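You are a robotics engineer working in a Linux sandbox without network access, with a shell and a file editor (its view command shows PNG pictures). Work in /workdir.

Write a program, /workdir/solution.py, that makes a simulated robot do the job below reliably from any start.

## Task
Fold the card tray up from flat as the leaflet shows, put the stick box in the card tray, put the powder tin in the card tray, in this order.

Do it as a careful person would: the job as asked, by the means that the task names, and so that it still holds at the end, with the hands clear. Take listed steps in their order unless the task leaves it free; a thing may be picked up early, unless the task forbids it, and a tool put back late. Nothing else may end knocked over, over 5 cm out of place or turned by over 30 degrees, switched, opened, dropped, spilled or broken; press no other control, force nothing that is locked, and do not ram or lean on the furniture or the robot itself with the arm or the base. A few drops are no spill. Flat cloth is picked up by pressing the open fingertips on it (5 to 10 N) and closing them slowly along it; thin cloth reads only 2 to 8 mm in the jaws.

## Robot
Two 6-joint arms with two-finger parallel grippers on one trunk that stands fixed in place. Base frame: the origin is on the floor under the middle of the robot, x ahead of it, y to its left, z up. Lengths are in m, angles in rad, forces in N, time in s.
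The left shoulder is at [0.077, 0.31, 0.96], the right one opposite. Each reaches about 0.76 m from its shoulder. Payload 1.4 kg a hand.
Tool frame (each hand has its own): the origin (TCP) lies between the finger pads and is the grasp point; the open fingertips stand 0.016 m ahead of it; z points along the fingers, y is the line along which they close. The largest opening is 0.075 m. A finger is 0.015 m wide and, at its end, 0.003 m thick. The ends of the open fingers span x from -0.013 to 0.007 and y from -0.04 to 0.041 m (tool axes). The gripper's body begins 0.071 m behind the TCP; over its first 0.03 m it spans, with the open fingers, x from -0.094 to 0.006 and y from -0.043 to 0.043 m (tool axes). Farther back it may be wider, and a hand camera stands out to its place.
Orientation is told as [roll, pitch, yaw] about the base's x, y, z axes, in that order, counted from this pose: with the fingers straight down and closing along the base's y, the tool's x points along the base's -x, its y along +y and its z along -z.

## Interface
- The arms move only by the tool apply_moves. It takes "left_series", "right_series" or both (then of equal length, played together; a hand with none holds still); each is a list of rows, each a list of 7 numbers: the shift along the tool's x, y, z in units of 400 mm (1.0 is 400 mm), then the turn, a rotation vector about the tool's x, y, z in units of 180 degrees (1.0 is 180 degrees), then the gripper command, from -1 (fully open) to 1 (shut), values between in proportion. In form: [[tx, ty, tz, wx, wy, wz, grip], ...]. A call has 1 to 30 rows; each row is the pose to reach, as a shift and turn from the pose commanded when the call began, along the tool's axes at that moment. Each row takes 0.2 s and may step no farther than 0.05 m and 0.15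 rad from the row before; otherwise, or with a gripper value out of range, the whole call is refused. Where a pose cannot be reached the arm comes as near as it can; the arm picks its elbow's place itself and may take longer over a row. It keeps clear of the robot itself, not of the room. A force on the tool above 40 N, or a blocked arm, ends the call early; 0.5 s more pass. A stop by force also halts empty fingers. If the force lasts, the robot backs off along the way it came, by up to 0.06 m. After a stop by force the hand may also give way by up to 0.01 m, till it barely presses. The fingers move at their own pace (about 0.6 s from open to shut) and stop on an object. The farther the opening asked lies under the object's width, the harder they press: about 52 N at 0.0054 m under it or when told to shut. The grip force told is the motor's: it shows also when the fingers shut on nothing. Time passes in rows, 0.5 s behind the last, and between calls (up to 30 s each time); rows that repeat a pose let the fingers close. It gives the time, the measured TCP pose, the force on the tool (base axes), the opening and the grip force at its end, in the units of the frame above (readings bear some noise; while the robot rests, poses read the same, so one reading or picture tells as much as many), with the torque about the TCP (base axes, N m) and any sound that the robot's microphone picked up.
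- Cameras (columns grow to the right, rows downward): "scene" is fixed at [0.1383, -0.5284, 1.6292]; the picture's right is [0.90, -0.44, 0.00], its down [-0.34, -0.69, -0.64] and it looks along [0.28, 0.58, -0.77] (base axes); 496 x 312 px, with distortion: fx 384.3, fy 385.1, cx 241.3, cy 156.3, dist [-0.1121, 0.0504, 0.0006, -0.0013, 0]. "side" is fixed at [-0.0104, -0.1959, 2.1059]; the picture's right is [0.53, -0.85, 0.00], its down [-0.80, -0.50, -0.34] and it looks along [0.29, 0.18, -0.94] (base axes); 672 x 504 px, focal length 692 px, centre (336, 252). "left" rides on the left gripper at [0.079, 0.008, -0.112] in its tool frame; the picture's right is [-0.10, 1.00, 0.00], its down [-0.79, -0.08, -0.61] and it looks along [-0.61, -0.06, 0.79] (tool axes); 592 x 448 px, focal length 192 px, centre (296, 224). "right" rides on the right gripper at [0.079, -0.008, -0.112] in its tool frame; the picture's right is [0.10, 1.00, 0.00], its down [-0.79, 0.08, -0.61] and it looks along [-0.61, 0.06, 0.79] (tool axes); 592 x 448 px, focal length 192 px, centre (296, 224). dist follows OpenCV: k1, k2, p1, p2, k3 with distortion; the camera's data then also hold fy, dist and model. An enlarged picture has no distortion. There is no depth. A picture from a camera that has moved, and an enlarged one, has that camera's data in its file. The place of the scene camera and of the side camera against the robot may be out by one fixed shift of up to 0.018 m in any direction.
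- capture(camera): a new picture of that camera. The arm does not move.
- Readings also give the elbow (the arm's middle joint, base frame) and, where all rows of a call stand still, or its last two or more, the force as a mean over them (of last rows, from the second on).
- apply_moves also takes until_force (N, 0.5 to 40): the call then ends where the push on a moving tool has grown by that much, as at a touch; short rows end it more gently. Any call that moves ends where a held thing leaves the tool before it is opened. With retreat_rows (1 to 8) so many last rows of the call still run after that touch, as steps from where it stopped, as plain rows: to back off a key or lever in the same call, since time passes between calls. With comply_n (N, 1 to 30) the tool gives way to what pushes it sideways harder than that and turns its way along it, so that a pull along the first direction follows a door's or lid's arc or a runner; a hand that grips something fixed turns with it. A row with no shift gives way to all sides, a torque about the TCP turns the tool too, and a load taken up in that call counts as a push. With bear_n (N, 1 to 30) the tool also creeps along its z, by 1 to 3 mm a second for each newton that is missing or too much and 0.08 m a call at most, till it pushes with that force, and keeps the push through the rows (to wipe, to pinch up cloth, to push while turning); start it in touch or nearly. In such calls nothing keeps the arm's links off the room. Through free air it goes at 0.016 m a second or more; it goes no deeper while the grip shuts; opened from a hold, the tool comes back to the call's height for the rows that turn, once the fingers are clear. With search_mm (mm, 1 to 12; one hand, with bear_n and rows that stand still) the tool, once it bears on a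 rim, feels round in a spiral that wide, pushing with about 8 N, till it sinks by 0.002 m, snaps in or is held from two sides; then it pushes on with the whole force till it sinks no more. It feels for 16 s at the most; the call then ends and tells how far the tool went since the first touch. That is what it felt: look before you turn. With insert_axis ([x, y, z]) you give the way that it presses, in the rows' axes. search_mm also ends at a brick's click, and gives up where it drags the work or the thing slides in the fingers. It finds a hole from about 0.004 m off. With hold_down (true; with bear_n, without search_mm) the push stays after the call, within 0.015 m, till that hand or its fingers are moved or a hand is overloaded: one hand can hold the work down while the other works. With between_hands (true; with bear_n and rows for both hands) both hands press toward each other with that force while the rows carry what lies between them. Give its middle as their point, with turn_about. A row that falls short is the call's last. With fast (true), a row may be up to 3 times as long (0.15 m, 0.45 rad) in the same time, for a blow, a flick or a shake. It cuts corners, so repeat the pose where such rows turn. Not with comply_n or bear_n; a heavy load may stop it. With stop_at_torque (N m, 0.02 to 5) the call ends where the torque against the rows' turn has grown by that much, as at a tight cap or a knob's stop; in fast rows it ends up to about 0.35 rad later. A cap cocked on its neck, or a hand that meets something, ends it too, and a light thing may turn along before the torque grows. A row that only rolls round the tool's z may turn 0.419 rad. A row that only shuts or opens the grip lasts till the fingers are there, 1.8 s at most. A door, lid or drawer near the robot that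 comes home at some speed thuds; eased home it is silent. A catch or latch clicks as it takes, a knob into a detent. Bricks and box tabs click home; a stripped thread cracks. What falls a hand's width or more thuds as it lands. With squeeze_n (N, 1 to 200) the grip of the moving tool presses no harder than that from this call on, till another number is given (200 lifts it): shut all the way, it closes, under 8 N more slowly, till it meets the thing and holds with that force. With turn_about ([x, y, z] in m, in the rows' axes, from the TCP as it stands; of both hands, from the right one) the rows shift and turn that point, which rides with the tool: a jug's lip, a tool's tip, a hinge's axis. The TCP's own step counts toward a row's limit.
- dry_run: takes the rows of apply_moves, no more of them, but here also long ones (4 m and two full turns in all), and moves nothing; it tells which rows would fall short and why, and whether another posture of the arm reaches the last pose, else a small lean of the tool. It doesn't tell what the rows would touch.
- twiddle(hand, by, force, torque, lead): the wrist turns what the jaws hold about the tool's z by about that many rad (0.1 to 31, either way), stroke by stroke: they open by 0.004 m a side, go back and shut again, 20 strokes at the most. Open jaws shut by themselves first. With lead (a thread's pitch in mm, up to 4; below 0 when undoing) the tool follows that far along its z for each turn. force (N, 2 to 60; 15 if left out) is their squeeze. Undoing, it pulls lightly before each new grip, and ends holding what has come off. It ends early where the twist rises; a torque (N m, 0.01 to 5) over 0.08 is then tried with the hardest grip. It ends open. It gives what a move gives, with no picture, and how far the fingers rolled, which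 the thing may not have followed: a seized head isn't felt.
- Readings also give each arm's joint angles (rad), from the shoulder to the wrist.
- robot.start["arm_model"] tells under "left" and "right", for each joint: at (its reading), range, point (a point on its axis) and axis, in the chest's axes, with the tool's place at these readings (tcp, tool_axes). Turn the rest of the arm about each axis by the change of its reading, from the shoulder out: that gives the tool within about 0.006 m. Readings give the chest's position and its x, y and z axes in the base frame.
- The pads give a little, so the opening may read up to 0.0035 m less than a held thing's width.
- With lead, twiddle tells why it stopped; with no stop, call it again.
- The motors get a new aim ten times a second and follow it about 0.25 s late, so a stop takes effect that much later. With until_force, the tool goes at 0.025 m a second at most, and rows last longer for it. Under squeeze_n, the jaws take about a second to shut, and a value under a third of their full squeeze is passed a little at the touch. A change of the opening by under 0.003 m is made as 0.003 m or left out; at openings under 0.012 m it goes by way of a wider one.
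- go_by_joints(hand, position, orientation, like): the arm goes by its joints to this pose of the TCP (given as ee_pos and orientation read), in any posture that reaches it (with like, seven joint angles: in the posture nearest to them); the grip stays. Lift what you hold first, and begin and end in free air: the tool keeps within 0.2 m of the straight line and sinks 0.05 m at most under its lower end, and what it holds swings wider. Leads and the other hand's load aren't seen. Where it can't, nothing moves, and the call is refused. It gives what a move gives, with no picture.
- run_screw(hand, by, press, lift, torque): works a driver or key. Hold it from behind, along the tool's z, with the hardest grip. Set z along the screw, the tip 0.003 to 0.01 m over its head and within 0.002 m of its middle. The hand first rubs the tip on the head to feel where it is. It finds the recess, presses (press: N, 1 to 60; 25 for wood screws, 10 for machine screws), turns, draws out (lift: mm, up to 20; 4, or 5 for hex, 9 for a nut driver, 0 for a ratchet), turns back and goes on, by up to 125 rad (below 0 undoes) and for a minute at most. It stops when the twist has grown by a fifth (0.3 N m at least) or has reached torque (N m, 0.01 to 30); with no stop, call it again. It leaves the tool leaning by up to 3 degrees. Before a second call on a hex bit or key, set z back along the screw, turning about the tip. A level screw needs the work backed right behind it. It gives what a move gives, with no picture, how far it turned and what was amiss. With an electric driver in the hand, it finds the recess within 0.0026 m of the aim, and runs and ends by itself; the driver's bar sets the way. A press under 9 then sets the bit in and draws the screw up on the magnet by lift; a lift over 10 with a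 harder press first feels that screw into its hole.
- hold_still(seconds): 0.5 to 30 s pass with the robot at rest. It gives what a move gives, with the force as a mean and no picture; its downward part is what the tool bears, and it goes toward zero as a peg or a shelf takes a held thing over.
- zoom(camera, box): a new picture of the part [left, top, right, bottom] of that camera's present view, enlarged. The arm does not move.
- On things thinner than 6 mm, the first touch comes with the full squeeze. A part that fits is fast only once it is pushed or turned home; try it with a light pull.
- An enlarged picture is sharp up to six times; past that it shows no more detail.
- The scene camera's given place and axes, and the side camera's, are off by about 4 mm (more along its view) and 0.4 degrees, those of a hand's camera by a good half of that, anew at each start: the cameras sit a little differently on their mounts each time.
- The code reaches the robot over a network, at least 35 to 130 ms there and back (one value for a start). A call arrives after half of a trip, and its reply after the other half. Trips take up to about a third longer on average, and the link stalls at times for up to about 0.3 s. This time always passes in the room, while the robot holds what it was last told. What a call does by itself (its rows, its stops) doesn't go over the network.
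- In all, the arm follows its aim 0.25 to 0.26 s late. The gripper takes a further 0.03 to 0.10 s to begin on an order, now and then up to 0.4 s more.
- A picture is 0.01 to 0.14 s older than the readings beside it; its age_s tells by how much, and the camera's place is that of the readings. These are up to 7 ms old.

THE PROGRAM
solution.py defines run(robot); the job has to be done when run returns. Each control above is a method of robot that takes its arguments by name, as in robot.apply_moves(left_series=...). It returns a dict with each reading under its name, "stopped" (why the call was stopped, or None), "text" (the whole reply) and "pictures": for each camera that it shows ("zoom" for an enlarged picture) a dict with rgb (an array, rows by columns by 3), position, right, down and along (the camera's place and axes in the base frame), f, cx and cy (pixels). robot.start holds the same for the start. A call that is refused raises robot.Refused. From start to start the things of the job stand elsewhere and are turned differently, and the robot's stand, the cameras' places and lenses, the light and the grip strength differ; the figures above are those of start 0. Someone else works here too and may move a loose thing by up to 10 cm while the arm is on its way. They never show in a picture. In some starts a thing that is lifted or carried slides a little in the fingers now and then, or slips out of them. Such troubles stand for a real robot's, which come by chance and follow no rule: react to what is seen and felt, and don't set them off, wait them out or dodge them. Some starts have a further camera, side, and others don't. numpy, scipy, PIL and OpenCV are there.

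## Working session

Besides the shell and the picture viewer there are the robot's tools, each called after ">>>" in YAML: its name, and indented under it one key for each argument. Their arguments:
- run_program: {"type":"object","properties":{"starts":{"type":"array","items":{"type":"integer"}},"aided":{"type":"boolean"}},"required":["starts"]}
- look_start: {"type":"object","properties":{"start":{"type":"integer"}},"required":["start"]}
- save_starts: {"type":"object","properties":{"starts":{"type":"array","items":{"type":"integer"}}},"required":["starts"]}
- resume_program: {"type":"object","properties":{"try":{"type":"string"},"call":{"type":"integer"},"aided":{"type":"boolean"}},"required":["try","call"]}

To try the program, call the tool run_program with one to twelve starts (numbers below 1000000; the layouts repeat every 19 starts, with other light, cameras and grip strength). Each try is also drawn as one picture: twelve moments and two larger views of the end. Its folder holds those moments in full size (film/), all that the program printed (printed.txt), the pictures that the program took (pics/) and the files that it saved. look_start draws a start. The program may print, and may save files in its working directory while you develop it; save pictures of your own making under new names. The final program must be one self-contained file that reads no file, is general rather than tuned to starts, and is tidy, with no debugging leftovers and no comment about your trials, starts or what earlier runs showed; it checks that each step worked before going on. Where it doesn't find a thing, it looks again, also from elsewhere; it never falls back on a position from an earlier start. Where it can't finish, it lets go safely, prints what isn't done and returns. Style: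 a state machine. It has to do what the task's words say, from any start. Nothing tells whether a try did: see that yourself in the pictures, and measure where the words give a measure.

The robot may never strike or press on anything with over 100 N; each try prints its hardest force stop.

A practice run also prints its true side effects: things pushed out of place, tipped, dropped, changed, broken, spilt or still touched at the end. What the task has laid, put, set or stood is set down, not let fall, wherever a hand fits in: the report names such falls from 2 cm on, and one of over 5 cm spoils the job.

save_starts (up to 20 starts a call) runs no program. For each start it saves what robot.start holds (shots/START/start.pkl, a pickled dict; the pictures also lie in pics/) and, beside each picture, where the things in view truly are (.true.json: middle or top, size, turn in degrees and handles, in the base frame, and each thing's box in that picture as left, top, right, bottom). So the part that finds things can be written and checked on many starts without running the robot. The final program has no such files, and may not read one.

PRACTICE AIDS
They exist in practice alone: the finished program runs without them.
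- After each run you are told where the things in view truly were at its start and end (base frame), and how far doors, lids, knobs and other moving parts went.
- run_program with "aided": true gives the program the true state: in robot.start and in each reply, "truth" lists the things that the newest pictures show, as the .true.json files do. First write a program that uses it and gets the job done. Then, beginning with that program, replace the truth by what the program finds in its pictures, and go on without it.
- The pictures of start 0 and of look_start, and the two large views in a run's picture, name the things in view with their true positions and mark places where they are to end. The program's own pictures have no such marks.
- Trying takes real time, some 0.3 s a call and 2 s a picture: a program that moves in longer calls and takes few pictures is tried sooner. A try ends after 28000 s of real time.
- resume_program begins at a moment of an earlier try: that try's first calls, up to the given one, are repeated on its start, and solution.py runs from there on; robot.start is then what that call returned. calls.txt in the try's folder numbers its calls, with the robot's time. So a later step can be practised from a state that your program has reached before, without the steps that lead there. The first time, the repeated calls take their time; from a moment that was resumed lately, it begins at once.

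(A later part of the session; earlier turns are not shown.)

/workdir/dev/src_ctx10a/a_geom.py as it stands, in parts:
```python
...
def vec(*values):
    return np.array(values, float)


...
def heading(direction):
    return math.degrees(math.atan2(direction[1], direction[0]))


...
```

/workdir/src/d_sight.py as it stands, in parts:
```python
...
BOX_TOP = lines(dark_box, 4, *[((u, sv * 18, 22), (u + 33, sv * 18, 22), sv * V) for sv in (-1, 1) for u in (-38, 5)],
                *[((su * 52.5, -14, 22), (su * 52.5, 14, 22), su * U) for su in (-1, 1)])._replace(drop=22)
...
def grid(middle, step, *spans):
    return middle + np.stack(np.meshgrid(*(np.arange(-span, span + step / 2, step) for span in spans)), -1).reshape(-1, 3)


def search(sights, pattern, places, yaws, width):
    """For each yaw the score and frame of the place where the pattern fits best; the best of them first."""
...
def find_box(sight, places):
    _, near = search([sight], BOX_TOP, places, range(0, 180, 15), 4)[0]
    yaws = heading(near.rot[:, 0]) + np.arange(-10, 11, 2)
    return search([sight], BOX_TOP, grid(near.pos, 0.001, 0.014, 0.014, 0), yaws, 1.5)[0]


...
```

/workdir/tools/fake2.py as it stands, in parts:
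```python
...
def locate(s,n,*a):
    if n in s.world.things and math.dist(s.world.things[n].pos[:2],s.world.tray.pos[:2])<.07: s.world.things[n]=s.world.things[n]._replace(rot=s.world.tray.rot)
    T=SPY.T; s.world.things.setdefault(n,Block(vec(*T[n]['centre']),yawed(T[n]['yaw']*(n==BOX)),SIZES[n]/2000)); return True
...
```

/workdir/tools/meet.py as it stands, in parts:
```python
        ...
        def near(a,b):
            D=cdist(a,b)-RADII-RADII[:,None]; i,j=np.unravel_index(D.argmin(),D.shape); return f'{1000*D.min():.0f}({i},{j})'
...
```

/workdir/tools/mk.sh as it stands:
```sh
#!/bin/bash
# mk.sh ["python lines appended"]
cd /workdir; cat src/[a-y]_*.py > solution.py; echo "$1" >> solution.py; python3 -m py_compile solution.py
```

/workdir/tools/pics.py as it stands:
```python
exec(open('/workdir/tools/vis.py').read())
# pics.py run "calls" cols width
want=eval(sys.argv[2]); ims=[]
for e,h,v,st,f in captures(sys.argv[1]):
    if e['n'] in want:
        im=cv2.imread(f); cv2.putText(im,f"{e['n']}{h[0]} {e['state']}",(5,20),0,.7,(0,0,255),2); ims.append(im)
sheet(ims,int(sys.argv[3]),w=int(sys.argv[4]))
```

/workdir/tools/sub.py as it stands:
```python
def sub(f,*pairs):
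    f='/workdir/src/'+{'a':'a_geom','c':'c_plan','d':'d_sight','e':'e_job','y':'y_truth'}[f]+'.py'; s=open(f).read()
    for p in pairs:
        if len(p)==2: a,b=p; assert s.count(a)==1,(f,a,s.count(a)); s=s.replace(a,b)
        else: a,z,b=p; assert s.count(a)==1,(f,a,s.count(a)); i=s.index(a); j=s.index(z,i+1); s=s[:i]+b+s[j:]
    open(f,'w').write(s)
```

View /tmp/m.png

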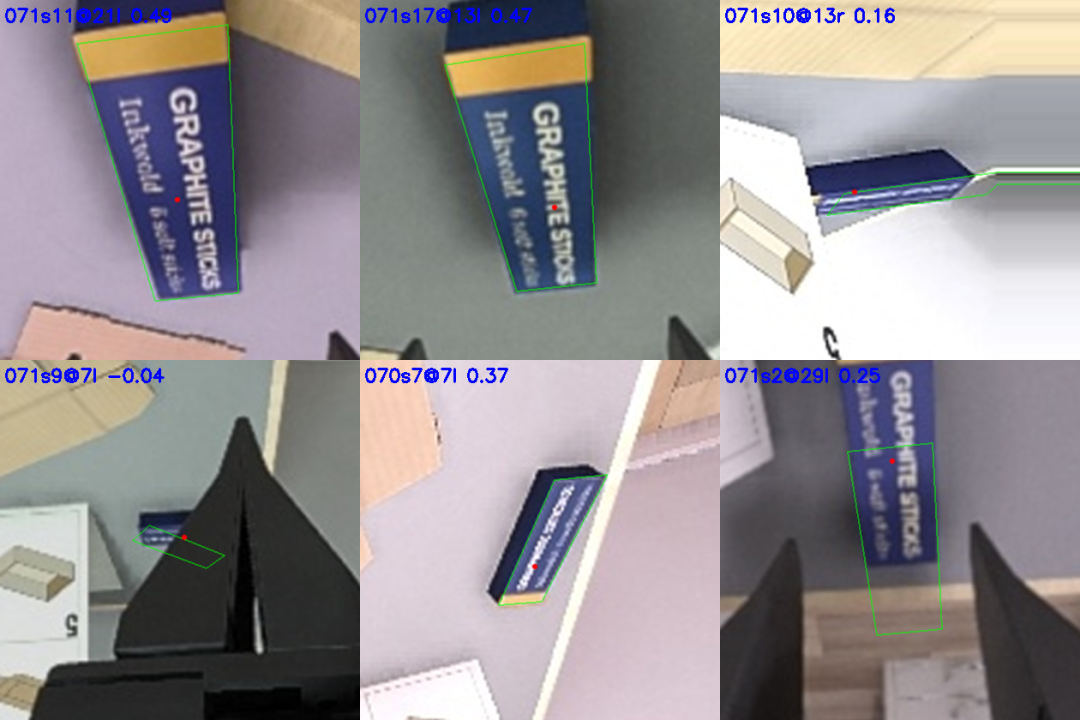

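```bash
cd /workdir && python3 - <<'E'
exec(open('/workdir/tools/sub.py').read())
sub('d',("""    _, near = search([sight], BOX_TOP, places, range(0, 180, 15), 4)[0]
    yaws = heading(near.rot[:, 0]) + np.arange(-10, 11, 2)
    return search([sight], BOX_TOP, grid(near.pos, 0.001, 0.014, 0.014, 0), yaws, 1.5)[0]
""","""    score, foot = search([sight], BOX_TOP, places, range(0, 180, 15), 4)[0]
    for step, length, turns in ((2, 0.07, range(-12, 13, 3)), (1, 0.008, range(-4, 5))):
        places = foot.pos + grid(0 * Z, step / 1000, length, 0.007 * step, 0) @ foot.rot.T
        score, foot = search([sight], BOX_TOP, places, heading(foot.rot[:, 0]) + vec(*turns), step + 0.5)[0]
    return score, foot
"""))
E
OMP_NUM_THREADS=1 python3 tools/tintest.py b | grep -v "r 1 -\?0.0\|r 1 -0.1"
tools/mk.sh "MAX_TROUBLE=4"; python3 tools/fake2.py "[2,9]" | tail -5
```

```text
069s10@13r 1 0.27 err 45
069s12@45r 1 -0.20 err 257
069s17@43l 1 0.08 err 58
070s7@8r 4 0.52 err 17
070s9@8r 4 0.08 err 14
071s10@13r 1 0.23 err 50
071s9@8r 4 0.07 err 13
071s9@423l 1 0.60 err 13
4 good [0.0677 0.3578 0.5111] err [ 5.5972 11.7397] time 1.1604464054107666
1 good [-0.0569  0.4564  0.6429] err [ 3.9709 10.1741] time 0.12353372573852539
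2 [350   0] 0: clearbox 20other, raise+ 9arms, roll+ 6inner, raise- 9arms, roll- 6inner, 
9 [380   0] 0: raise+ 9arms, roll+ 6inner, raise- 8arms, roll- 6inner, packbox 3other, 
```

>>> run_program:
  starts: [1,2,3,6,10,11,17,7]
  aided: true

```text
start 1: the program ran to its end; ended at 784 s after 283 calls; force stops 0; side effects: none; picture: runs/074_start1/film.png
truly, at the start (base frame, m): card tray middle [0.328, 0.004, 0.75], turned -53.0 degrees; stick box middle [0.454, 0.35, 0.76], turned -176.0 degrees; card tray inside top [0.331, 0.007, 0.752], turned -53.0 degrees; powder tin middle [0.493, -0.265, 0.771], turned -172.0 degrees; card tray right front ear middle [0.332, -0.16, 0.75], turned to 0.0 degrees (shut 90.0, open 0.0); card tray front wall middle [0.251, -0.053, 0.75], turned to 0.0 degrees (shut 90.0, open 0.0); card tray right outer wall middle [0.41, -0.106, 0.75], turned to 0.0 degrees (shut 90.0, open 0.0); card tray right wall top middle [0.429, -0.132, 0.75], turned to 0.0 degrees (shut 90.0, open 0.0); card tray right inner wall middle [0.448, -0.158, 0.75], turned to 0.0 degrees (shut 90.0, open 0.0); card tray right back ear middle [0.484, -0.048, 0.75], turned to 0.0 degrees (shut 90.0, open 0.0); card tray back wall middle [0.405, 0.061, 0.75], turned to 0.0 degrees (shut 90.0, open 0.0); card tray left front ear middle [0.172, 0.056, 0.75], turned to 0.0 degrees (shut 90.0, open 0.0); card tray left outer wall middle [0.246, 0.115, 0.75], turned to 0.0 degrees (shut 90.0, open 0.0); card tray left wall top middle [0.227, 0.141, 0.75], turned to 0.0 degrees (shut 90.0, open 0.0); leaflet middle [0.624, -0.028, 0.881], turned -88.0 degrees; card tray left back ear middle [0.323, 0.169, 0.75], turned to 0.0 degrees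 (shut 90.0, open 0.0)
truly, at the end (base frame, m): card tray middle [0.349, -0.02, 0.75], turned -83.0 degrees; stick box middle [0.454, 0.35, 0.76], turned -176.0 degrees; card tray inside top [0.353, -0.019, 0.752], turned -83.0 degrees; powder tin middle [0.493, -0.265, 0.771], turned -172.0 degrees; card tray right inner wall middle [0.374, -0.22, 0.75], turned to -0.1 degrees (shut 90.0, open 0.0); card tray right front ear middle [0.274, -0.165, 0.76], turned to -0.1 degrees (shut 90.0, open 0.0); card tray left inner wall middle [0.323, 0.18, 0.75], turned to -0.1 degrees (shut 90.0, open 0.0); card tray right wall top middle [0.37, -0.188, 0.75], turned to -0.1 degrees (shut 90.0, open 0.0); card tray left wall top middle [0.327, 0.149, 0.75], turned to 0.1 degrees (shut 90.0, open 0.0); card tray right outer wall middle [0.366, -0.156, 0.75], turned to 0.1 degrees (shut 90.0, open 0.0); card tray left outer wall middle [0.331, 0.117, 0.75], turned to 0.1 degrees (shut 90.0, open 0.0); card tray left front ear middle [0.24, 0.102, 0.76], turned to 0.1 degrees (shut 90.0, open 0.0); card tray left back ear middle [0.414, 0.124, 0.773], turned to -0.0 degrees (shut 90.0, open 0.0); card tray right back ear middle [0.448, -0.143, 0.773], turned to 0.0 degrees (shut 90.0, open 0.0); card tray front wall middle [0.255, -0.031, 0.76], turned to 19.6 degrees (shut 90.0, open 0.0); card tray back wall middle [0.432, -0.009, 0.774], turned to 53.2 degrees (shut 90.0, open 0.0)
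truly, parts that move: card tray right front ear turns from 90 (shut) to 0 (open) degrees: 0 at the start, -0.5 to 0.1 on the way, -0.1 at the end; card tray front wall turns from 90 (shut) to 0 (open) degrees: 0 at the start, 0 to 51.4 on the way, 19.6 at the end; card tray right outer wall turns from 90 (shut) to 0 (open) degrees: 0 at the start, 0 to 3.3 on the way, 0.1 at the end; card tray right wall top turns from 90 (shut) to 0 (open) degrees: 0 at the start, -0.2 to 0 on the way, -0.1 at the end; card tray right inner wall turns from 90 (shut) to 0 (open) degrees: 0 at the start, -0.1 to 0 on the way, -0.1 at the end; card tray right back ear turns from 90 (shut) to 0 (open) degrees: 0 at the start, 0 to 0 on the way, 0 at the end; card tray back wall turns from 90 (shut) to 0 (open) degrees: 0 at the start, 0 to 92.4 on the way, 53.2 at the end; card tray left front ear turns from 90 (shut) to 0 (open) degrees: 0 at the start, 0 to 0.2 on the way, 0.1 at the end
Not done: the tray is not folded; the stick box is not in the tray; the powder tin is not in the tray

start 2: the program ran to its end; ended at 219 s after 76 calls; force stops 0; side effects: none; picture: runs/074_start2/film.png
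truly, at the start (base frame, m): card tray middle [0.306, -0.031, 0.739], turned 88.0 degrees; stick box middle [0.438, 0.179, 0.748], turned -53.0 degrees; card tray inside top [0.302, -0.031, 0.74], turned 88.0 degrees; powder tin middle [0.386, -0.413, 0.759], turned 52.0 degrees; card tray left outer wall middle [0.301, -0.169, 0.739], turned to 0.0 degrees (shut 90.0, open 0.0); card tray left wall top middle [0.3, -0.201, 0.739], turned to 0.0 degrees (shut 90.0, open 0.0); card tray left inner wall middle [0.298, -0.233, 0.739], turned to 0.0 degrees (shut 90.0, open 0.0); card tray left back ear middle [0.207, -0.162, 0.739], turned to 0.0 degrees (shut 90.0, open 0.0); card tray left front ear middle [0.395, -0.17, 0.739], turned to 0.0 degrees (shut 90.0, open 0.0); card tray back wall middle [0.211, -0.028, 0.739], turned to 0.0 degrees (shut 90.0, open 0.0); card tray front wall middle [0.402, -0.035, 0.739], turned to 0.0 degrees (shut 90.0, open 0.0); card tray right inner wall middle [0.314, 0.17, 0.739], turned to 0.0 degrees (shut 90.0, open 0.0); card tray right wall top middle [0.313, 0.138, 0.739], turned to 0.0 degrees (shut 90.0, open 0.0); card tray right outer wall middle [0.312, 0.106, 0.739], turned to 0.0 degrees (shut 90.0, open 0.0); leaflet middle [0.614, -0.071, 0.87], turned -98.0 degrees; card tray right back ear middle [0.217, 0.107, 0.739], turned to 0.0 degrees (shut 90.0, open 0.0)
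truly, at the end (base frame, m): card tray middle [0.306, -0.033, 0.739], turned 87.0 degrees; stick box middle [0.438, 0.179, 0.748], turned -53.0 degrees; card tray inside top [0.302, -0.033, 0.74], turned 87.0 degrees; powder tin middle [0.386, -0.413, 0.759], turned 52.0 degrees; card tray left inner wall middle [0.296, -0.234, 0.739], turned to -0.0 degrees (shut 90.0, open 0.0); card tray left wall top middle [0.297, -0.203, 0.739], turned to -0.0 degrees (shut 90.0, open 0.0); card tray left outer wall middle [0.299, -0.17, 0.739], turned to 0.1 degrees (shut 90.0, open 0.0); card tray right inner wall middle [0.317, 0.168, 0.739], turned to -0.0 degrees (shut 90.0, open 0.0); card tray left back ear middle [0.205, -0.163, 0.741], turned to 0.0 degrees (shut 90.0, open 0.0); card tray left front ear middle [0.393, -0.172, 0.746], turned to -0.3 degrees (shut 90.0, open 0.0); card tray right wall top middle [0.315, 0.137, 0.739], turned to -0.0 degrees (shut 90.0, open 0.0); card tray right outer wall middle [0.313, 0.104, 0.739], turned to 0.2 degrees (shut 90.0, open 0.0); card tray right back ear middle [0.219, 0.106, 0.741], turned to 0.1 degrees (shut 90.0, open 0.0); card tray right front ear middle [0.407, 0.097, 0.746], turned to -0.3 degrees (shut 90.0, open 0.0); card tray back wall middle [0.211, -0.028, 0.741], turned to 3.6 degrees (shut 90.0, open 0.0); card tray front wall middle [0.401, -0.038, 0.746], turned to 14.0 degrees (shut 90.0, open 0.0)
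truly, parts that move: card tray left outer wall turns from 90 (shut) to 0 (open) degrees: 0 at the start, 0 to 1 on the way, 0.1 at the end; card tray left wall top turns from 90 (shut) to 0 (open) degrees: 0 at the start, 0 to 0 on the way, -0 at the end; card tray left inner wall turns from 90 (shut) to 0 (open) degrees: 0 at the start, 0 to 0 on the way, -0 at the end; card tray left back ear turns from 90 (shut) to 0 (open) degrees: 0 at the start, 0 to 0 on the way, 0 at the end; card tray left front ear turns from 90 (shut) to 0 (open) degrees: 0 at the start, -0.3 to 0 on the way, -0.3 at the end; card tray back wall turns from 90 (shut) to 0 (open) degrees: 0 at the start, 0 to 15.2 on the way, 3.6 at the end; card tray front wall turns from 90 (shut) to 0 (open) degrees: 0 at the start, -0.3 to 14 on the way, 14 at the end; card tray right inner wall turns from 90 (shut) to 0 (open) degrees: 0 at the start, 0 to 0 on the way, -0 at the end
crease_walls: the edge slipped off the finger
crease_walls: there is no room for the hands
crease_walls: there is no room for the hands

start 3: the program ran to its end; ended at 1086 s after 427 calls; force stops 0; side effects: none; picture: runs/074_start3/film.png
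truly, at the start (base frame, m): card tray middle [0.46, 0.101, 0.74], turned 109.0 degrees; stick box middle [0.355, 0.411, 0.749], turned 151.0 degrees; card tray inside top [0.457, 0.1, 0.741], turned 109.0 degrees; powder tin middle [0.58, -0.146, 0.76], turned 63.0 degrees; card tray right back ear middle [0.328, 0.198, 0.74], turned to 0.0 degrees (shut 90.0, open 0.0); card tray right wall top middle [0.406, 0.262, 0.74], turned to 0.0 degrees (shut 90.0, open 0.0); card tray right outer wall middle [0.416, 0.231, 0.74], turned to 0.0 degrees (shut 90.0, open 0.0); card tray right inner wall middle [0.395, 0.292, 0.74], turned to 0.0 degrees (shut 90.0, open 0.0); card tray back wall middle [0.37, 0.07, 0.74], turned to 0.0 degrees (shut 90.0, open 0.0); card tray right front ear middle [0.506, 0.259, 0.74], turned to 0.0 degrees (shut 90.0, open 0.0); card tray front wall middle [0.551, 0.132, 0.74], turned to 0.0 degrees (shut 90.0, open 0.0); card tray left back ear middle [0.415, -0.057, 0.74], turned to 0.0 degrees (shut 90.0, open 0.0); card tray left outer wall middle [0.505, -0.029, 0.74], turned to 0.0 degrees (shut 90.0, open 0.0); card tray left wall top middle [0.515, -0.06, 0.74], turned to 0.0 degrees (shut 90.0, open 0.0); card tray left front ear middle [0.593, 0.004, 0.74], turned to 0.0 degrees (shut 90.0, open 0.0); leaflet middle [0.727, 0.129, 0.871], turned -91.0 degrees
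truly, at the end (base frame, m): card tray middle [0.4, -0.002, 0.74], turned 89.0 degrees; stick box middle [0.397, 0.025, 0.752], turned 89.0 degrees; card tray inside top [0.396, -0.002, 0.741], turned 89.0 degrees; powder tin middle [0.395, -0.067, 0.763], turned 154.0 degrees; card tray left wall top middle [0.399, -0.108, 0.798], turned to 87.4 degrees (shut 90.0, open 0.0); card tray left back ear middle [0.362, -0.107, 0.768], turned to 89.6 degrees (shut 90.0, open 0.0); card tray right wall top middle [0.401, 0.103, 0.798], turned to 89.0 degrees (shut 90.0, open 0.0); card tray right back ear middle [0.364, 0.103, 0.768], turned to 89.6 degrees (shut 90.0, open 0.0); card tray left outer wall middle [0.399, -0.111, 0.769], turned to 89.5 degrees (shut 90.0, open 0.0); card tray right outer wall middle [0.401, 0.106, 0.769], turned to 89.5 degrees (shut 90.0, open 0.0); card tray left inner wall middle [0.399, -0.104, 0.77], turned to 91.8 degrees (shut 90.0, open 0.0); card tray right inner wall middle [0.401, 0.099, 0.769], turned to 90.3 degrees (shut 90.0, open 0.0); card tray left front ear middle [0.436, -0.108, 0.768], turned to 89.6 degrees (shut 90.0, open 0.0); card tray back wall middle [0.333, -0.002, 0.769], turned to 89.6 degrees (shut 90.0, open 0.0); card tray front wall middle [0.467, -0.003, 0.769], turned to 89.4 degrees (shut 90.0, open 0.0)
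truly, parts that move: card tray right back ear turns from 90 (shut) to 0 (open) degrees: 0 at the start, -42.8 to 142.7 on the way, 89.6 at the end; card tray right wall top turns from 90 (shut) to 0 (open) degrees: 0 at the start, 0 to 100 on the way, 89 at the end; card tray right outer wall turns from 90 (shut) to 0 (open) degrees: 0 at the start, 0 to 90.5 on the way, 89.5 at the end; card tray right inner wall turns from 90 (shut) to 0 (open) degrees: 0 at the start, 0 to 106.1 on the way, 90.3 at the end; card tray back wall turns from 90 (shut) to 0 (open) degrees: 0 at the start, 0 to 150.6 on the way, 89.6 at the end; card tray right front ear turns from 90 (shut) to 0 (open) degrees: 0 at the start, -8.3 to 152.1 on the way, 89.6 at the end; card tray front wall turns from 90 (shut) to 0 (open) degrees: 0 at the start, 0 to 138.7 on the way, 89.4 at the end; card tray left back ear turns from 90 (shut) to 0 (open) degrees: 0 at the start, -42.8 to 145.5 on the way, 89.6 at the end
Done.

start 6: the program ran to its end; ended at 775 s after 276 calls; force stops 0; side effects: none; picture: runs/074_start6/film.png
truly, at the start (base frame, m): card tray middle [0.492, 0.069, 0.735], turned -60.0 degrees; stick box middle [0.353, 0.342, 0.744], turned 81.0 degrees; card tray inside top [0.495, 0.071, 0.736], turned -60.0 degrees; powder tin middle [0.71, -0.207, 0.755], turned -148.0 degrees; card tray left inner wall middle [0.391, 0.244, 0.735], turned to 0.0 degrees (shut 90.0, open 0.0); card tray left wall top middle [0.407, 0.216, 0.735], turned to 0.0 degrees (shut 90.0, open 0.0); card tray left front ear middle [0.343, 0.139, 0.735], turned to 0.0 degrees (shut 90.0, open 0.0); card tray left outer wall middle [0.423, 0.188, 0.735], turned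 to 0.0 degrees (shut 90.0, open 0.0); card tray left back ear middle [0.506, 0.233, 0.735], turned to 0.0 degrees (shut 90.0, open 0.0); card tray front wall middle [0.409, 0.021, 0.735], turned to 0.0 degrees (shut 90.0, open 0.0); card tray back wall middle [0.575, 0.117, 0.735], turned to 0.0 degrees (shut 90.0, open 0.0); card tray right front ear middle [0.477, -0.095, 0.735], turned to 0.0 degrees (shut 90.0, open 0.0); card tray right outer wall middle [0.56, -0.05, 0.735], turned to 0.0 degrees (shut 90.0, open 0.0); card tray right back ear middle [0.64, -0.001, 0.735], turned to 0.0 degrees (shut 90.0, open 0.0)
truly, at the end (base frame, m): card tray middle [0.388, 0.0, 0.735], turned -89.0 degrees; stick box middle [0.353, 0.342, 0.744], turned 81.0 degrees; card tray inside top [0.392, 0.0, 0.737], turned -89.0 degrees; powder tin middle [0.71, -0.207, 0.755], turned -148.0 degrees; card tray left inner wall middle [0.384, 0.202, 0.735], turned to 0.0 degrees (shut 90.0, open 0.0); card tray right inner wall middle [0.392, -0.201, 0.735], turned to -0.0 degrees (shut 90.0, open 0.0); card tray right front ear middle [0.298, -0.136, 0.743], turned to -0.1 degrees (shut 90.0, open 0.0); card tray left front ear middle [0.292, 0.133, 0.743], turned to -0.0 degrees (shut 90.0, open 0.0); card tray left wall top middle [0.384, 0.17, 0.735], turned to 0.0 degrees (shut 90.0, open 0.0); card tray right wall top middle [0.391, -0.17, 0.735], turned to 0.0 degrees (shut 90.0, open 0.0); card tray left outer wall middle [0.385, 0.138, 0.735], turned to 0.1 degrees (shut 90.0, open 0.0); card tray right outer wall middle [0.391, -0.137, 0.735], turned to -0.0 degrees (shut 90.0, open 0.0); card tray left back ear middle [0.468, 0.137, 0.757], turned to -0.0 degrees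 (shut 90.0, open 0.0); card tray right back ear middle [0.474, -0.133, 0.757], turned to -0.0 degrees (shut 90.0, open 0.0); card tray front wall middle [0.294, -0.002, 0.744], turned to 17.8 degrees (shut 90.0, open 0.0); card tray back wall middle [0.472, 0.002, 0.758], turned to 53.1 degrees (shut 90.0, open 0.0)
truly, parts that move: card tray left inner wall turns from 90 (shut) to 0 (open) degrees: 0 at the start, 0 to 0 on the way, 0 at the end; card tray left wall top turns from 90 (shut) to 0 (open) degrees: 0 at the start, 0 to 0 on the way, 0 at the end; card tray left front ear turns from 90 (shut) to 0 (open) degrees: 0 at the start, 0 to 0.1 on the way, -0 at the end; card tray left outer wall turns from 90 (shut) to 0 (open) degrees: 0 at the start, 0 to 2.3 on the way, 0.1 at the end; card tray left back ear turns from 90 (shut) to 0 (open) degrees: 0 at the start, 0 to 0 on the way, -0 at the end; card tray front wall turns from 90 (shut) to 0 (open) degrees: 0 at the start, 0 to 46.1 on the way, 17.8 at the end; card tray back wall turns from 90 (shut) to 0 (open) degrees: 0 at the start, 0 to 91.7 on the way, 53.1 at the end; card tray right front ear turns from 90 (shut) to 0 (open) degrees: 0 at the start, -0.1 to 0 on the way, -0.1 at the end
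Not done: the tray is not folded; the stick box is not in the tray; the powder tin is not in the tray

start 10: the program ran to its end; ended at 708 s after 242 calls; force stops 0; side effects: none; picture: runs/074_start10/film.png
truly, at the start (base frame, m): card tray middle [0.303, 0.166, 0.742], turned -59.0 degrees; stick box middle [0.424, 0.426, 0.751], turned 142.0 degrees; card tray inside top [0.306, 0.168, 0.743], turned -59.0 degrees; powder tin middle [0.46, -0.131, 0.762], turned 161.0 degrees; card tray left back ear middle [0.315, 0.33, 0.742], turned to 0.0 degrees (shut 90.0, open 0.0); card tray left outer wall middle [0.233, 0.285, 0.742], turned to 0.0 degrees (shut 90.0, open 0.0); card tray left wall top middle [0.216, 0.312, 0.742], turned to 0.0 degrees (shut 90.0, open 0.0); card tray back wall middle [0.385, 0.215, 0.742], turned to 0.0 degrees (shut 90.0, open 0.0); card tray left inner wall middle [0.2, 0.34, 0.742], turned to 0.0 degrees (shut 90.0, open 0.0); card tray left front ear middle [0.153, 0.234, 0.742], turned to 0.0 degrees (shut 90.0, open 0.0); card tray front wall middle [0.221, 0.117, 0.742], turned to 0.0 degrees (shut 90.0, open 0.0); card tray right inner wall middle [0.406, -0.007, 0.742], turned to 0.0 degrees (shut 90.0, open 0.0); leaflet middle [0.57, 0.146, 0.873], turned -76.0 degrees; card tray right back ear middle [0.453, 0.099, 0.742], turned to 0.0 degrees (shut 90.0, open 0.0); card tray right wall top middle [0.39, 0.02, 0.742], turned to 0.0 degrees (shut 90.0, open 0.0); card tray right front ear middle [0.291, 0.002, 0.742], turned to 0.0 degrees (shut 90.0, open 0.0)
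truly, at the end (base frame, m): card tray middle [0.293, 0.051, 0.742], turned -74.0 degrees; stick box middle [0.424, 0.426, 0.751], turned 142.0 degrees; card tray inside top [0.297, 0.052, 0.743], turned -74.0 degrees; powder tin middle [0.474, -0.134, 0.762], turned 42.0 degrees; card tray left inner wall middle [0.239, 0.245, 0.742], turned to -0.3 degrees (shut 90.0, open 0.0); card tray left back ear middle [0.339, 0.203, 0.762], turned to -0.0 degrees (shut 90.0, open 0.0); card tray left wall top middle [0.247, 0.214, 0.742], turned to -0.3 degrees (shut 90.0, open 0.0); card tray left outer wall middle [0.256, 0.183, 0.742], turned to 0.3 degrees (shut 90.0, open 0.0); card tray left front ear middle [0.168, 0.156, 0.753], turned to 0.0 degrees (shut 90.0, open 0.0); card tray right inner wall middle [0.347, -0.144, 0.742], turned to -0.0 degrees (shut 90.0, open 0.0); card tray right front ear middle [0.24, -0.104, 0.752], turned to -0.0 degrees (shut 90.0, open 0.0); card tray right wall top middle [0.339, -0.113, 0.742], turned to -0.0 degrees (shut 90.0, open 0.0); card tray right outer wall middle [0.33, -0.082, 0.742], turned to 0.0 degrees (shut 90.0, open 0.0); card tray back wall middle [0.376, 0.074, 0.763], turned to 46.6 degrees (shut 90.0, open 0.0); card tray right back ear middle [0.412, -0.056, 0.762], turned to 0.1 degrees (shut 90.0, open 0.0); leaflet middle [0.57, 0.146, 0.873], turned -76.0 degrees
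truly, parts that move: card tray left back ear turns from 90 (shut) to 0 (open) degrees: 0 at the start, 0 to 0 on the way, -0 at the end; card tray left outer wall turns from 90 (shut) to 0 (open) degrees: 0 at the start, 0 to 2.6 on the way, 0.3 at the end; card tray left wall top turns from 90 (shut) to 0 (open) degrees: 0 at the start, -0.7 to 0 on the way, -0.3 at the end; card tray back wall turns from 90 (shut) to 0 (open) degrees: 0 at the start, 0 to 86.1 on the way, 46.6 at the end; card tray left inner wall turns from 90 (shut) to 0 (open) degrees: 0 at the start, -0.5 to 0 on the way, -0.3 at the end; card tray left front ear turns from 90 (shut) to 0 (open) degrees: 0 at the start, 0 to 0.1 on the way, 0 at the end; card tray front wall turns from 90 (shut) to 0 (open) degrees: 0 at the start, 0 to 46.4 on the way, 22.5 at the end; card tray right inner wall turns from 90 (shut) to 0 (open) degrees: 0 at the start, 0 to 0 on the way, -0 at the end
fold_wall: the right arm stopped short: out of reach
fold_wall: there is no room for the hands
Not done: the tray is not folded; the stick box is not in the tray; the powder tin is not in the tray

start 11: the program ran to its end; ended at 691 s after 254 calls; force stops 0; side effects: none; picture: runs/074_start11/film.png
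truly, at the start (base frame, m): card tray middle [0.622, 0.02, 0.738], turned -61.0 degrees; stick box middle [0.436, 0.301, 0.747], turned -29.0 degrees; card tray inside top [0.625, 0.022, 0.739], turned -61.0 degrees; powder tin middle [0.626, -0.22, 0.758], turned 163.0 degrees; card tray left inner wall middle [0.525, 0.197, 0.738], turned to 0.0 degrees (shut 90.0, open 0.0)
truly, at the end (base frame, m): card tray middle [0.095, 0.656, -0.002], turned 1.0 degrees; stick box middle [0.604, 0.341, 0.747], turned 76.0 degrees; powder tin middle [0.626, -0.22, 0.758], turned 163.0 degrees; leaflet middle [0.847, 0.164, 0.869], turned -56.0 degrees
truly, parts that move: card tray left inner wall turns from 90 (shut) to 0 (open) degrees: 0 at the start, 0 to 0 on the way, -0 at the end; card tray left front ear turns from 90 (shut) to 0 (open) degrees: 0 at the start, -12.5 to 0.1 on the way, -1.2 at the end; card tray left wall top turns from 90 (shut) to 0 (open) degrees: 0 at the start, 0 to 0 on the way, -0 at the end; card tray left outer wall turns from 90 (shut) to 0 (open) degrees: 0 at the start, 0 to 2.3 on the way, 0 at the end; card tray front wall turns from 90 (shut) to 0 (open) degrees: 0 at the start, 0 to 140.8 on the way, 83.6 at the end; card tray right front ear turns from 90 (shut) to 0 (open) degrees: 0 at the start, -12.5 to 147.7 on the way, 87.4 at the end; card tray left back ear turns from 90 (shut) to 0 (open) degrees: 0 at the start, -8.8 to 0 on the way, -1.2 at the end; card tray right outer wall turns from 90 (shut) to 0 (open) degrees: 0 at the start, 0 to 1.9 on the way, 0.1 at the end
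crease_walls: the left arm does not reach that far
raise_end: the left camera does not find the tray
recover: the left camera does not find the tray

start 17: the program ran to its end; ended at 899 s after 333 calls; force stops 0; side effects: none; picture: runs/074_start17/film.png
truly, at the start (base frame, m): card tray middle [0.314, -0.12, 0.738], turned 104.0 degrees; stick box middle [0.356, 0.235, 0.747], turned -49.0 degrees; card tray inside top [0.31, -0.121, 0.739], turned 104.0 degrees; powder tin middle [0.527, -0.254, 0.758], turned 135.0 degrees; card tray left outer wall middle [0.346, -0.254, 0.738], turned to 0.0 degrees (shut 90.0, open 0.0); card tray left back ear middle [0.254, -0.273, 0.738], turned to 0.0 degrees (shut 90.0, open 0.0); card tray left wall top middle [0.354, -0.285, 0.738], turned to 0.0 degrees (shut 90.0, open 0.0); card tray left inner wall middle [0.361, -0.316, 0.738], turned to 0.0 degrees (shut 90.0, open 0.0); card tray back wall middle [0.221, -0.143, 0.738], turned to 0.0 degrees (shut 90.0, open 0.0); card tray left front ear middle [0.437, -0.229, 0.738], turned to 0.0 degrees (shut 90.0, open 0.0); card tray right inner wall middle [0.267, 0.076, 0.738], turned to 0.0 degrees (shut 90.0, open 0.0); card tray right wall top middle [0.274, 0.045, 0.738], turned to 0.0 degrees (shut 90.0, open 0.0); card tray front wall middle [0.407, -0.098, 0.738], turned to 0.0 degrees (shut 90.0, open 0.0); card tray right outer wall middle [0.282, 0.014, 0.738], turned to 0.0 degrees (shut 90.0, open 0.0); card tray right front ear middle [0.374, 0.033, 0.738], turned to 0.0 degrees (shut 90.0, open 0.0); card tray right back ear middle [0.191, -0.011, 0.738], turned to 0.0 degrees (shut 90.0, open 0.0)
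truly, at the end (base frame, m): card tray middle [0.358, -0.011, 0.738], turned 97.0 degrees; stick box middle [0.491, 0.297, 0.747], turned 10.0 degrees; card tray inside top [0.354, -0.012, 0.739], turned 97.0 degrees; powder tin middle [0.527, -0.254, 0.758], turned 135.0 degrees; card tray right inner wall middle [0.334, 0.189, 0.738], turned to -0.0 degrees (shut 90.0, open 0.0); card tray left inner wall middle [0.383, -0.212, 0.738], turned to 0.0 degrees (shut 90.0, open 0.0); card tray left back ear middle [0.283, -0.156, 0.747], turned to -0.1 degrees (shut 90.0, open 0.0); card tray right wall top middle [0.338, 0.157, 0.738], turned to -0.0 degrees (shut 90.0, open 0.0); card tray left wall top middle [0.379, -0.18, 0.738], turned to -0.0 degrees (shut 90.0, open 0.0); card tray right back ear middle [0.25, 0.111, 0.747], turned to 0.2 degrees (shut 90.0, open 0.0); card tray right outer wall middle [0.342, 0.125, 0.738], turned to 0.0 degrees (shut 90.0, open 0.0); card tray left outer wall middle [0.375, -0.148, 0.738], turned to 0.0 degrees (shut 90.0, open 0.0); card tray right front ear middle [0.424, 0.132, 0.76], turned to -0.3 degrees (shut 90.0, open 0.0); card tray left front ear middle [0.457, -0.135, 0.76], turned to -0.0 degrees (shut 90.0, open 0.0); card tray back wall middle [0.265, -0.023, 0.748], turned to 20.4 degrees (shut 90.0, open 0.0); card tray front wall middle [0.441, -0.001, 0.761], turned to 53.9 degrees (shut 90.0, open 0.0)
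truly, parts that move: card tray left outer wall turns from 90 (shut) to 0 (open) degrees: 0 at the start, 0 to 3.7 on the way, 0 at the end; card tray left back ear turns from 90 (shut) to 0 (open) degrees: 0 at the start, -0.1 to 0.2 on the way, -0.1 at the end; card tray left wall top turns from 90 (shut) to 0 (open) degrees: 0 at the start, 0 to 0 on the way, -0 at the end; card tray left inner wall turns from 90 (shut) to 0 (open) degrees: 0 at the start, 0 to 0 on the way, 0 at the end; card tray back wall turns from 90 (shut) to 0 (open) degrees: 0 at the start, 0 to 44.6 on the way, 20.4 at the end; card tray left front ear turns from 90 (shut) to 0 (open) degrees: 0 at the start, 0 to 0 on the way, -0 at the end; card tray right inner wall turns from 90 (shut) to 0 (open) degrees: 0 at the start, 0 to 0 on the way, -0 at the end; card tray right wall top turns from 90 (shut) to 0 (open) degrees: 0 at the start, 0 to 0 on the way, -0 at the end
Not done: the tray is not folded; the stick box is not in the tray; the powder tin is not in the tray

start 7: the program ran to its end; ended at 1093 s after 415 calls; force stops 0; side effects: none; picture: runs/074_start7/film.png
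truly, at the start (base frame, m): card tray middle [0.443, 0.148, 0.744], turned -69.0 degrees; stick box middle [0.489, 0.469, 0.753], turned 175.0 degrees; card tray inside top [0.447, 0.149, 0.745], turned -69.0 degrees; powder tin middle [0.569, -0.133, 0.764], turned -174.0 degrees; card tray left inner wall middle [0.372, 0.337, 0.744], turned to 0.0 degrees (shut 90.0, open 0.0); card tray left wall top middle [0.383, 0.307, 0.744], turned to 0.0 degrees (shut 90.0, open 0.0); card tray left front ear middle [0.307, 0.241, 0.744], turned to 0.0 degrees (shut 90.0, open 0.0); card tray left outer wall middle [0.395, 0.277, 0.744], turned to 0.0 degrees (shut 90.0, open 0.0); card tray left back ear middle [0.484, 0.307, 0.744], turned to 0.0 degrees (shut 90.0, open 0.0); card tray right front ear middle [0.402, -0.011, 0.744], turned to 0.0 degrees (shut 90.0, open 0.0)
truly, at the end (base frame, m): card tray middle [0.384, -0.015, 0.744], turned -90.0 degrees; stick box middle [0.38, 0.011, 0.756], turned 90.0 degrees; card tray inside top [0.388, -0.015, 0.745], turned -90.0 degrees; powder tin middle [0.38, -0.08, 0.767], turned -82.0 degrees; card tray right wall top middle [0.385, -0.12, 0.802], turned to 88.8 degrees (shut 90.0, open 0.0); card tray right front ear middle [0.348, -0.12, 0.772], turned to 89.6 degrees (shut 90.0, open 0.0); card tray right outer wall middle [0.385, -0.124, 0.773], turned to 89.5 degrees (shut 90.0, open 0.0); card tray right inner wall middle [0.385, -0.116, 0.774], turned to 90.5 degrees (shut 90.0, open 0.0); card tray left wall top middle [0.384, 0.09, 0.802], turned to 88.8 degrees (shut 90.0, open 0.0); card tray left front ear middle [0.347, 0.09, 0.772], turned to 89.6 degrees (shut 90.0, open 0.0); card tray right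 back ear middle [0.422, -0.12, 0.772], turned to 89.6 degrees (shut 90.0, open 0.0); card tray left outer wall middle [0.384, 0.093, 0.773], turned to 89.5 degrees (shut 90.0, open 0.0); card tray left inner wall middle [0.384, 0.086, 0.774], turned to 90.4 degrees (shut 90.0, open 0.0); card tray left back ear middle [0.42, 0.09, 0.772], turned to 89.6 degrees (shut 90.0, open 0.0); card tray front wall middle [0.318, -0.015, 0.773], turned to 90.2 degrees (shut 90.0, open 0.0); card tray back wall middle [0.451, -0.015, 0.773], turned to 90.2 degrees (shut 90.0, open 0.0)
truly, parts that move: card tray left inner wall turns from 90 (shut) to 0 (open) degrees: 0 at the start, 0 to 111.6 on the way, 90.4 at the end; card tray left wall top turns from 90 (shut) to 0 (open) degrees: 0 at the start, 0 to 99.8 on the way, 88.8 at the end; card tray left front ear turns from 90 (shut) to 0 (open) degrees: 0 at the start, -29.9 to 148.2 on the way, 89.6 at the end; card tray left outer wall turns from 90 (shut) to 0 (open) degrees: 0 at the start, 0 to 90.5 on the way, 89.5 at the end; card tray left back ear turns from 90 (shut) to 0 (open) degrees: 0 at the start, -12.9 to 149.6 on the way, 89.6 at the end; card tray right front ear turns from 90 (shut) to 0 (open) degrees: 0 at the start, -29.9 to 148.5 on the way, 89.6 at the end; card tray front wall turns from 90 (shut) to 0 (open) degrees: 0 at the start, 0 to 147.3 on the way, 90.2 at the end; card tray back wall turns from 90 (shut) to 0 (open) degrees: 0 at the start, 0 to 140.9 on the way, 90.2 at the end
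Done.
```

```bash
cd /workdir && cp -r src dev/src_ctx10b; for s in 1 11 2; do echo == $s; cut -c1-190 runs/074_start$s/out.txt; done; for s in 6 17 10 3 7; do echo == $s; grep -m3 "fold_wall" runs/074_start$s/out.txt | cut -c1-170; done
```

```text
== 1
0 survey | W 0 0 @[328 4] 37 
 61 l ERR tray[-6 11 2]
8 crease_walls room 20 l [-50 135]10[-12 6] pin [0 -91]150[32 -18] | W 26 48 @[340 -13] 1 ERR tray[-5 9 1]
 82 r ERR tray[8 1 1]
63 fold_wall -1 room 18 r [80 -130]180[0 -10] pin [-50 20]120[-23 -13] | W 22 48 @[373 -4] 21 
 116 l ERR tray[-2 9 0]
84 move_tray room 20 l [-45 88]0[0 0] | W 21 54 @[335 -18] 6 
118 fold_wall -1 room 18 r [80 -132]180[0 -10] pin [-50 20]120[-23 -13] | W 21 53 @[342 -19] 9 
139 fold_wall -1 room 18 r [80 -132]180[0 -10] pin [-50 20]120[-23 -13] | W 21 53 @[370 -14] 25 
153 move_tray room 20 l [-45 88]0[0 0] | W 20 54 @[340 -20] 4 
187 fold_wall -1 room 18 r [80 -133]180[0 -10] pin [-50 20]120[-23 -13] | W 21 53 @[348 -21] 8 
208 fold_wall -1 room 18 r [80 -132]180[0 -10] pin [-50 20]120[-23 -13] | W 20 53 @[376 -14] 25 
 254 l ERR tray[-2 8 0]
222 move_tray room 20 l [-45 88]0[0 0] | W 19 54 @[342 -20] 3 
256 fold_wall -1 room 18 r [80 -134]180[0 -10] pin [-50 20]120[-23 -13] | W 20 53 @[349 -20] 7 ERR w+=64/53
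END 283 sim 784 real 1045 cpu 104
== 11
 4 r ERR tray[-8 12 -1]
0 survey | W 0 ? R e 0 ? o 0 0 ? @[622 20] 29 ERR tray[-10 4 -4]
12 clear_away stick box | W 0 0 o 0 0 ? @[622 20] 29 ERR tray[-9 3 -3]
32 slide_blank room 19 l [-95 -90]120[0 0] | W 0 0 @[468 71] 28 
32 slide_blank room 19 l [-95 -90]120[0 0] | W 0 0 @[468 71] 28 
45 crease_walls room 20 l [-75 135]10[-12 4] pin [-50 -91]-151[-7 -12] TROUBLE 86 the left arm does not reach that far | W 26 82 @[444 74] -11
 98 l ERR w+=67/47
86 recover | W 26 47 @[429 74] -8 ERR w+=54/47
105 fold_wall -1 room 18 r [80 -130]180[0 -10] pin [-50 20]96[-32 -18] | W 84 47 L e -1 0 R e -1 0 @[432 73] -7 
123 fold_wall 1 room 18 l [-80 120]0[-15 0] pin [50 -20]60[23 -13] | W 84 83 L e -1 -1 R e -1 -1 @[427 76] -4 
146 move_tray room 20 l [0 -88]0[0 0] | W 84 82 L e -1 -1 R e -1 -1 @[448 78] -12 
179 fold_ear 1 -1 room 20 r [151 -86]-173[28 -22] pin [-80 -68]-1[-12 -4] | W 86 82 L e -1 -1 R e 88 -1 @[449 78] -12 
199 fold_ear 1 1 room 18 r [145 94]146[29 8] pin [-80 68]1[-12 4] | W 84 84 L e -1 -1 R e 88 89 @[451 78] -13 
 232 HEARD thud
225 raise_end 1 room 17 r [238 0]76[21 -29] pin [-40 68]-179[-12 4] TROUBLE 235 the left camera does not find the tray | W 68 84 L e 89 87 R e -1 -1 @[95 656] -57
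235 recover TROUBLE 245 the left camera does not find the tray | W 68 84 L e 89 87 R e -1 -1 @[95 656] -57
245 recover TROUBLE 254 the left camera does not find the tray | W 68 84 L e 89 87 R e -1 -1 @[95 656] -57
END 254 sim 691 real 882 cpu 113
== 2
0 survey | W 0 0 @[306 -31] -2 
8 crease_walls room -2 r [75 135]180[0 6] pin [-20 -91]150[-23 13] TROUBLE 29 the edge slipped off the finger | W 2 14 @[306 -33] -3 tilt 2
29 recover | W 4 14 @[306 -33] -3 
48 crease_walls room -26 r [20 -135]180[0 -4] pin [-50 91]180[0 0] TROUBLE 48 there is no room for the hands | W 4 14 @[306 -33] -3
48 recover | W 4 14 @[306 -33] -3 
62 crease_walls room -31 r [20 -135]180[0 -8] pin [-50 91]180[0 0] TROUBLE 62 there is no room for the hands | W 4 14 @[306 -33] -3
62 recover | W 4 14 @[306 -33] -3 
76 crease_walls room -29 r [20 -135]180[0 -6] pin [-50 91]180[0 0] TROUBLE 76 there is no room for the hands | W 4 14 @[306 -33] -3
END 76 sim 219 real 258 cpu 62
== 6
68 fold_wall -1 room 18 r [80 -132]180[0 -10] pin [-50 20]120[-23 -13] | W 19 49 @[426 5] 20 
120 fold_wall -1 room 18 r [80 -134]180[0 -10] pin [-50 20]120[-23 -13] | W 19 53 @[393 0] 4 ERR w+=63/53
141 fold_wall -1 room 18 r [80 -133]180[0 -10] pin [-50 20]120[-23 -13] | W 19 52 @[422 9] 22 
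== 17
75 fold_wall -1 room 15 r [80 -131]180[0 -10] pin [-50 20]117[-27 0] | W 22 47 @[364 -23] 15 
133 fold_wall -1 room 16 r [80 -132]180[0 -10] pin [-50 0]90[-37 0] | W 22 49 @[387 -2] 22 
184 fold_wall -1 room 14 r [80 -132]180[0 -10] pin [-50 20]117[-27 0] | W 21 54 @[361 -11] 11 
== 10
81 fold_wall -1 room 13 r [80 -136]180[15 8] pin [-50 0]119[-12 7] | W 23 32 @[314 42] 15 ERR w+=45/32
99 fold_wall -1 room 11 r [80 -136]180[15 8] pin [-50 0]119[-12 7] | W 22 14 @[314 42] 15 
113 fold_wall -1 room 11 r [80 -136]180[15 8] pin [-50 0]119[-12 7] | W 22 13 @[315 43] 16 
== 3
62 fold_wall -1 room 17 r [80 -131]180[0 -10] pin [-50 0]90[-37 0] | W 89 48 L e -20 0 R e -20 0 @[392 31] 2 
80 fold_wall 1 room 18 l [-80 116]0[-15 10] pin [50 -20]60[12 -7] | W 89 82 L e -20 -1 R e -20 -1 @[387 33] 5 
== 7
62 fold_wall -1 room 18 l [-80 -129]0[0 -10] pin [50 0]90[37 0] | W 47 45 @[395 15] -3 
80 fold_wall -1 room 18 l [-80 -117]0[0 -10] pin [50 0]90[37 0] | W 88 45 L e -15 0 R e -15 0 @[395 15] -3 ERR w+=51/45
102 fold_wall 1 room 15 l [-80 117]0[0 0] pin [50 -20]84[32 -18] | W 88 84 L e -15 -1 R e -15 -1 @[392 18] 0 
```

```bash
cd /workdir && cat tools/tr.py | head -30; sed -n '225,237p' runs/074_start11/calls.txt | cut -c1-150; python3 tools/tr.py 074_start11 left 225 233; python3 tools/tr.py 074_start11 right 228 233; python3 tools/pics.py 074_start11 "222,231,235" 3 480
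```

```text
"""tr.py RUN HAND FROM TO"""
import sys,pickle,glob,numpy as np
S={}; exec(''.join(open(f).read() for f in sorted(glob.glob('/workdir/src/[a-y]_*.py'))),S); globals().update({k:v for k,v in S.items() if k[0]!='_'})
L=pickle.load(open(f'/workdir/runs/{sys.argv[1]}/log.pkl','rb')); h=sys.argv[2]; looks={n:(hh,s) for n,hh,s in L['looks']}
for e in L['log']:
    if int(sys.argv[3])<=e['n']<=int(sys.argv[4]) and e['name']!='go_by_joints':
        r=e['r']; c,R=OLD['tray_truth'](e['T']); g=rich(e['goal'])[h]
        if e['name']=='capture':
            if e['n'] in looks: t=rich(looks[e['n']][1]['world']['tray']); print(e['n'],'look',looks[e['n']][0],'belief',I(t.pos*1000),round(heading(t.rot[:,1])))
            continue
        print(e['n'],e['name'][:4],'goal',I(g.pos*1000),'at',I(vec(*r[h+'_ee_pos'])*1000),I(np.degrees(r[h+'_orientation'])),'F',I(r[h+'_force']),'w',round(r[h+'_grip_width']*1000),'|',fold_text(true_folds(e['T']))[:int(sys.argv[5]) if len(sys.argv)>5 else 8],I(c*1000),round(heading(R[:,1])),'t',e['T']['card tray']['tilt'])
225 627.2 s go_by_joints
226 628.9 s apply_moves
227 629.9 s apply_moves
228 630.9 s hold_still
229 637.6 s apply_moves
230 640.1 s apply_moves
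231 640.8 s go_by_joints
232 647.4 s apply_moves
233 649.0 s apply_moves
234 649.7 s go_by_joints
235 649.8 s capture
236 651.6 s apply_moves
237 652.4 s apply_moves
226 appl goal [543 141 782] at [543 141 779] [  -3  -13 -105] F [10 -3  2] w 2 | W 84 84  [451  78 736] -13 t 0
227 appl goal [543 141 782] at [539 142 772] [  -4  -13 -105] F [-14   3   0] w 50 | W 84 83  [451  78 736] -13 t 0
228 hold goal [543 141 782] at [541 141 775] [  -3  -13 -105] F [-5  1 -1] w 50 | W 84 83  [451  78 736] -13 t 0
229 appl goal [280 340 940] at [353 328 934] [-3  0 -1] F [8 0 1] w 2 | W 68 84  [426 261 857] -89 t 23
230 appl goal [280 340 940] at [278 340 940] [ 0  0 30] F [ 2  0 -2] w 2 | W 68 84  [374 325 858] -57 t 26
232 appl goal [528  92 840] at [517 136 871] [ 0 11 68] F [4 0 0] w 50 | W 68 84  [ 95 656  -4] -57 t 0
233 appl goal [528  92 840] at [529  92 841] [ 3 12 75] F [-6  1  1] w 50 | W 68 84  [ 95 656  -4] -57 t 0
228 hold goal [ 280 -340  940] at [ 279 -340  940] [  0   0 -30] F [3 0 0] w 0 | W 84 83  [451  78 736] -13 t 0
229 appl goal [ 280 -340  940] at [ 279 -340  940] [  0   0 -30] F [5 0 0] w 0 | W 68 84  [426 261 857] -89 t 23
230 appl goal [ 280 -340  940] at [ 279 -340  940] [  0   0 -30] F [3 0 1] w 0 | W 68 84  [374 325 858] -57 t 26
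232 appl goal [ 280 -340  940] at [ 279 -340  940] [  0   0 -30] F [3 1 1] w 0 | W 68 84  [ 95 656  -4] -57 t 0
233 appl goal [ 280 -340  940] at [ 279 -340  940] [  0   0 -30] F [ 4 -1  0] w 0 | W 68 84  [ 95 656  -4] -57 t 0
```

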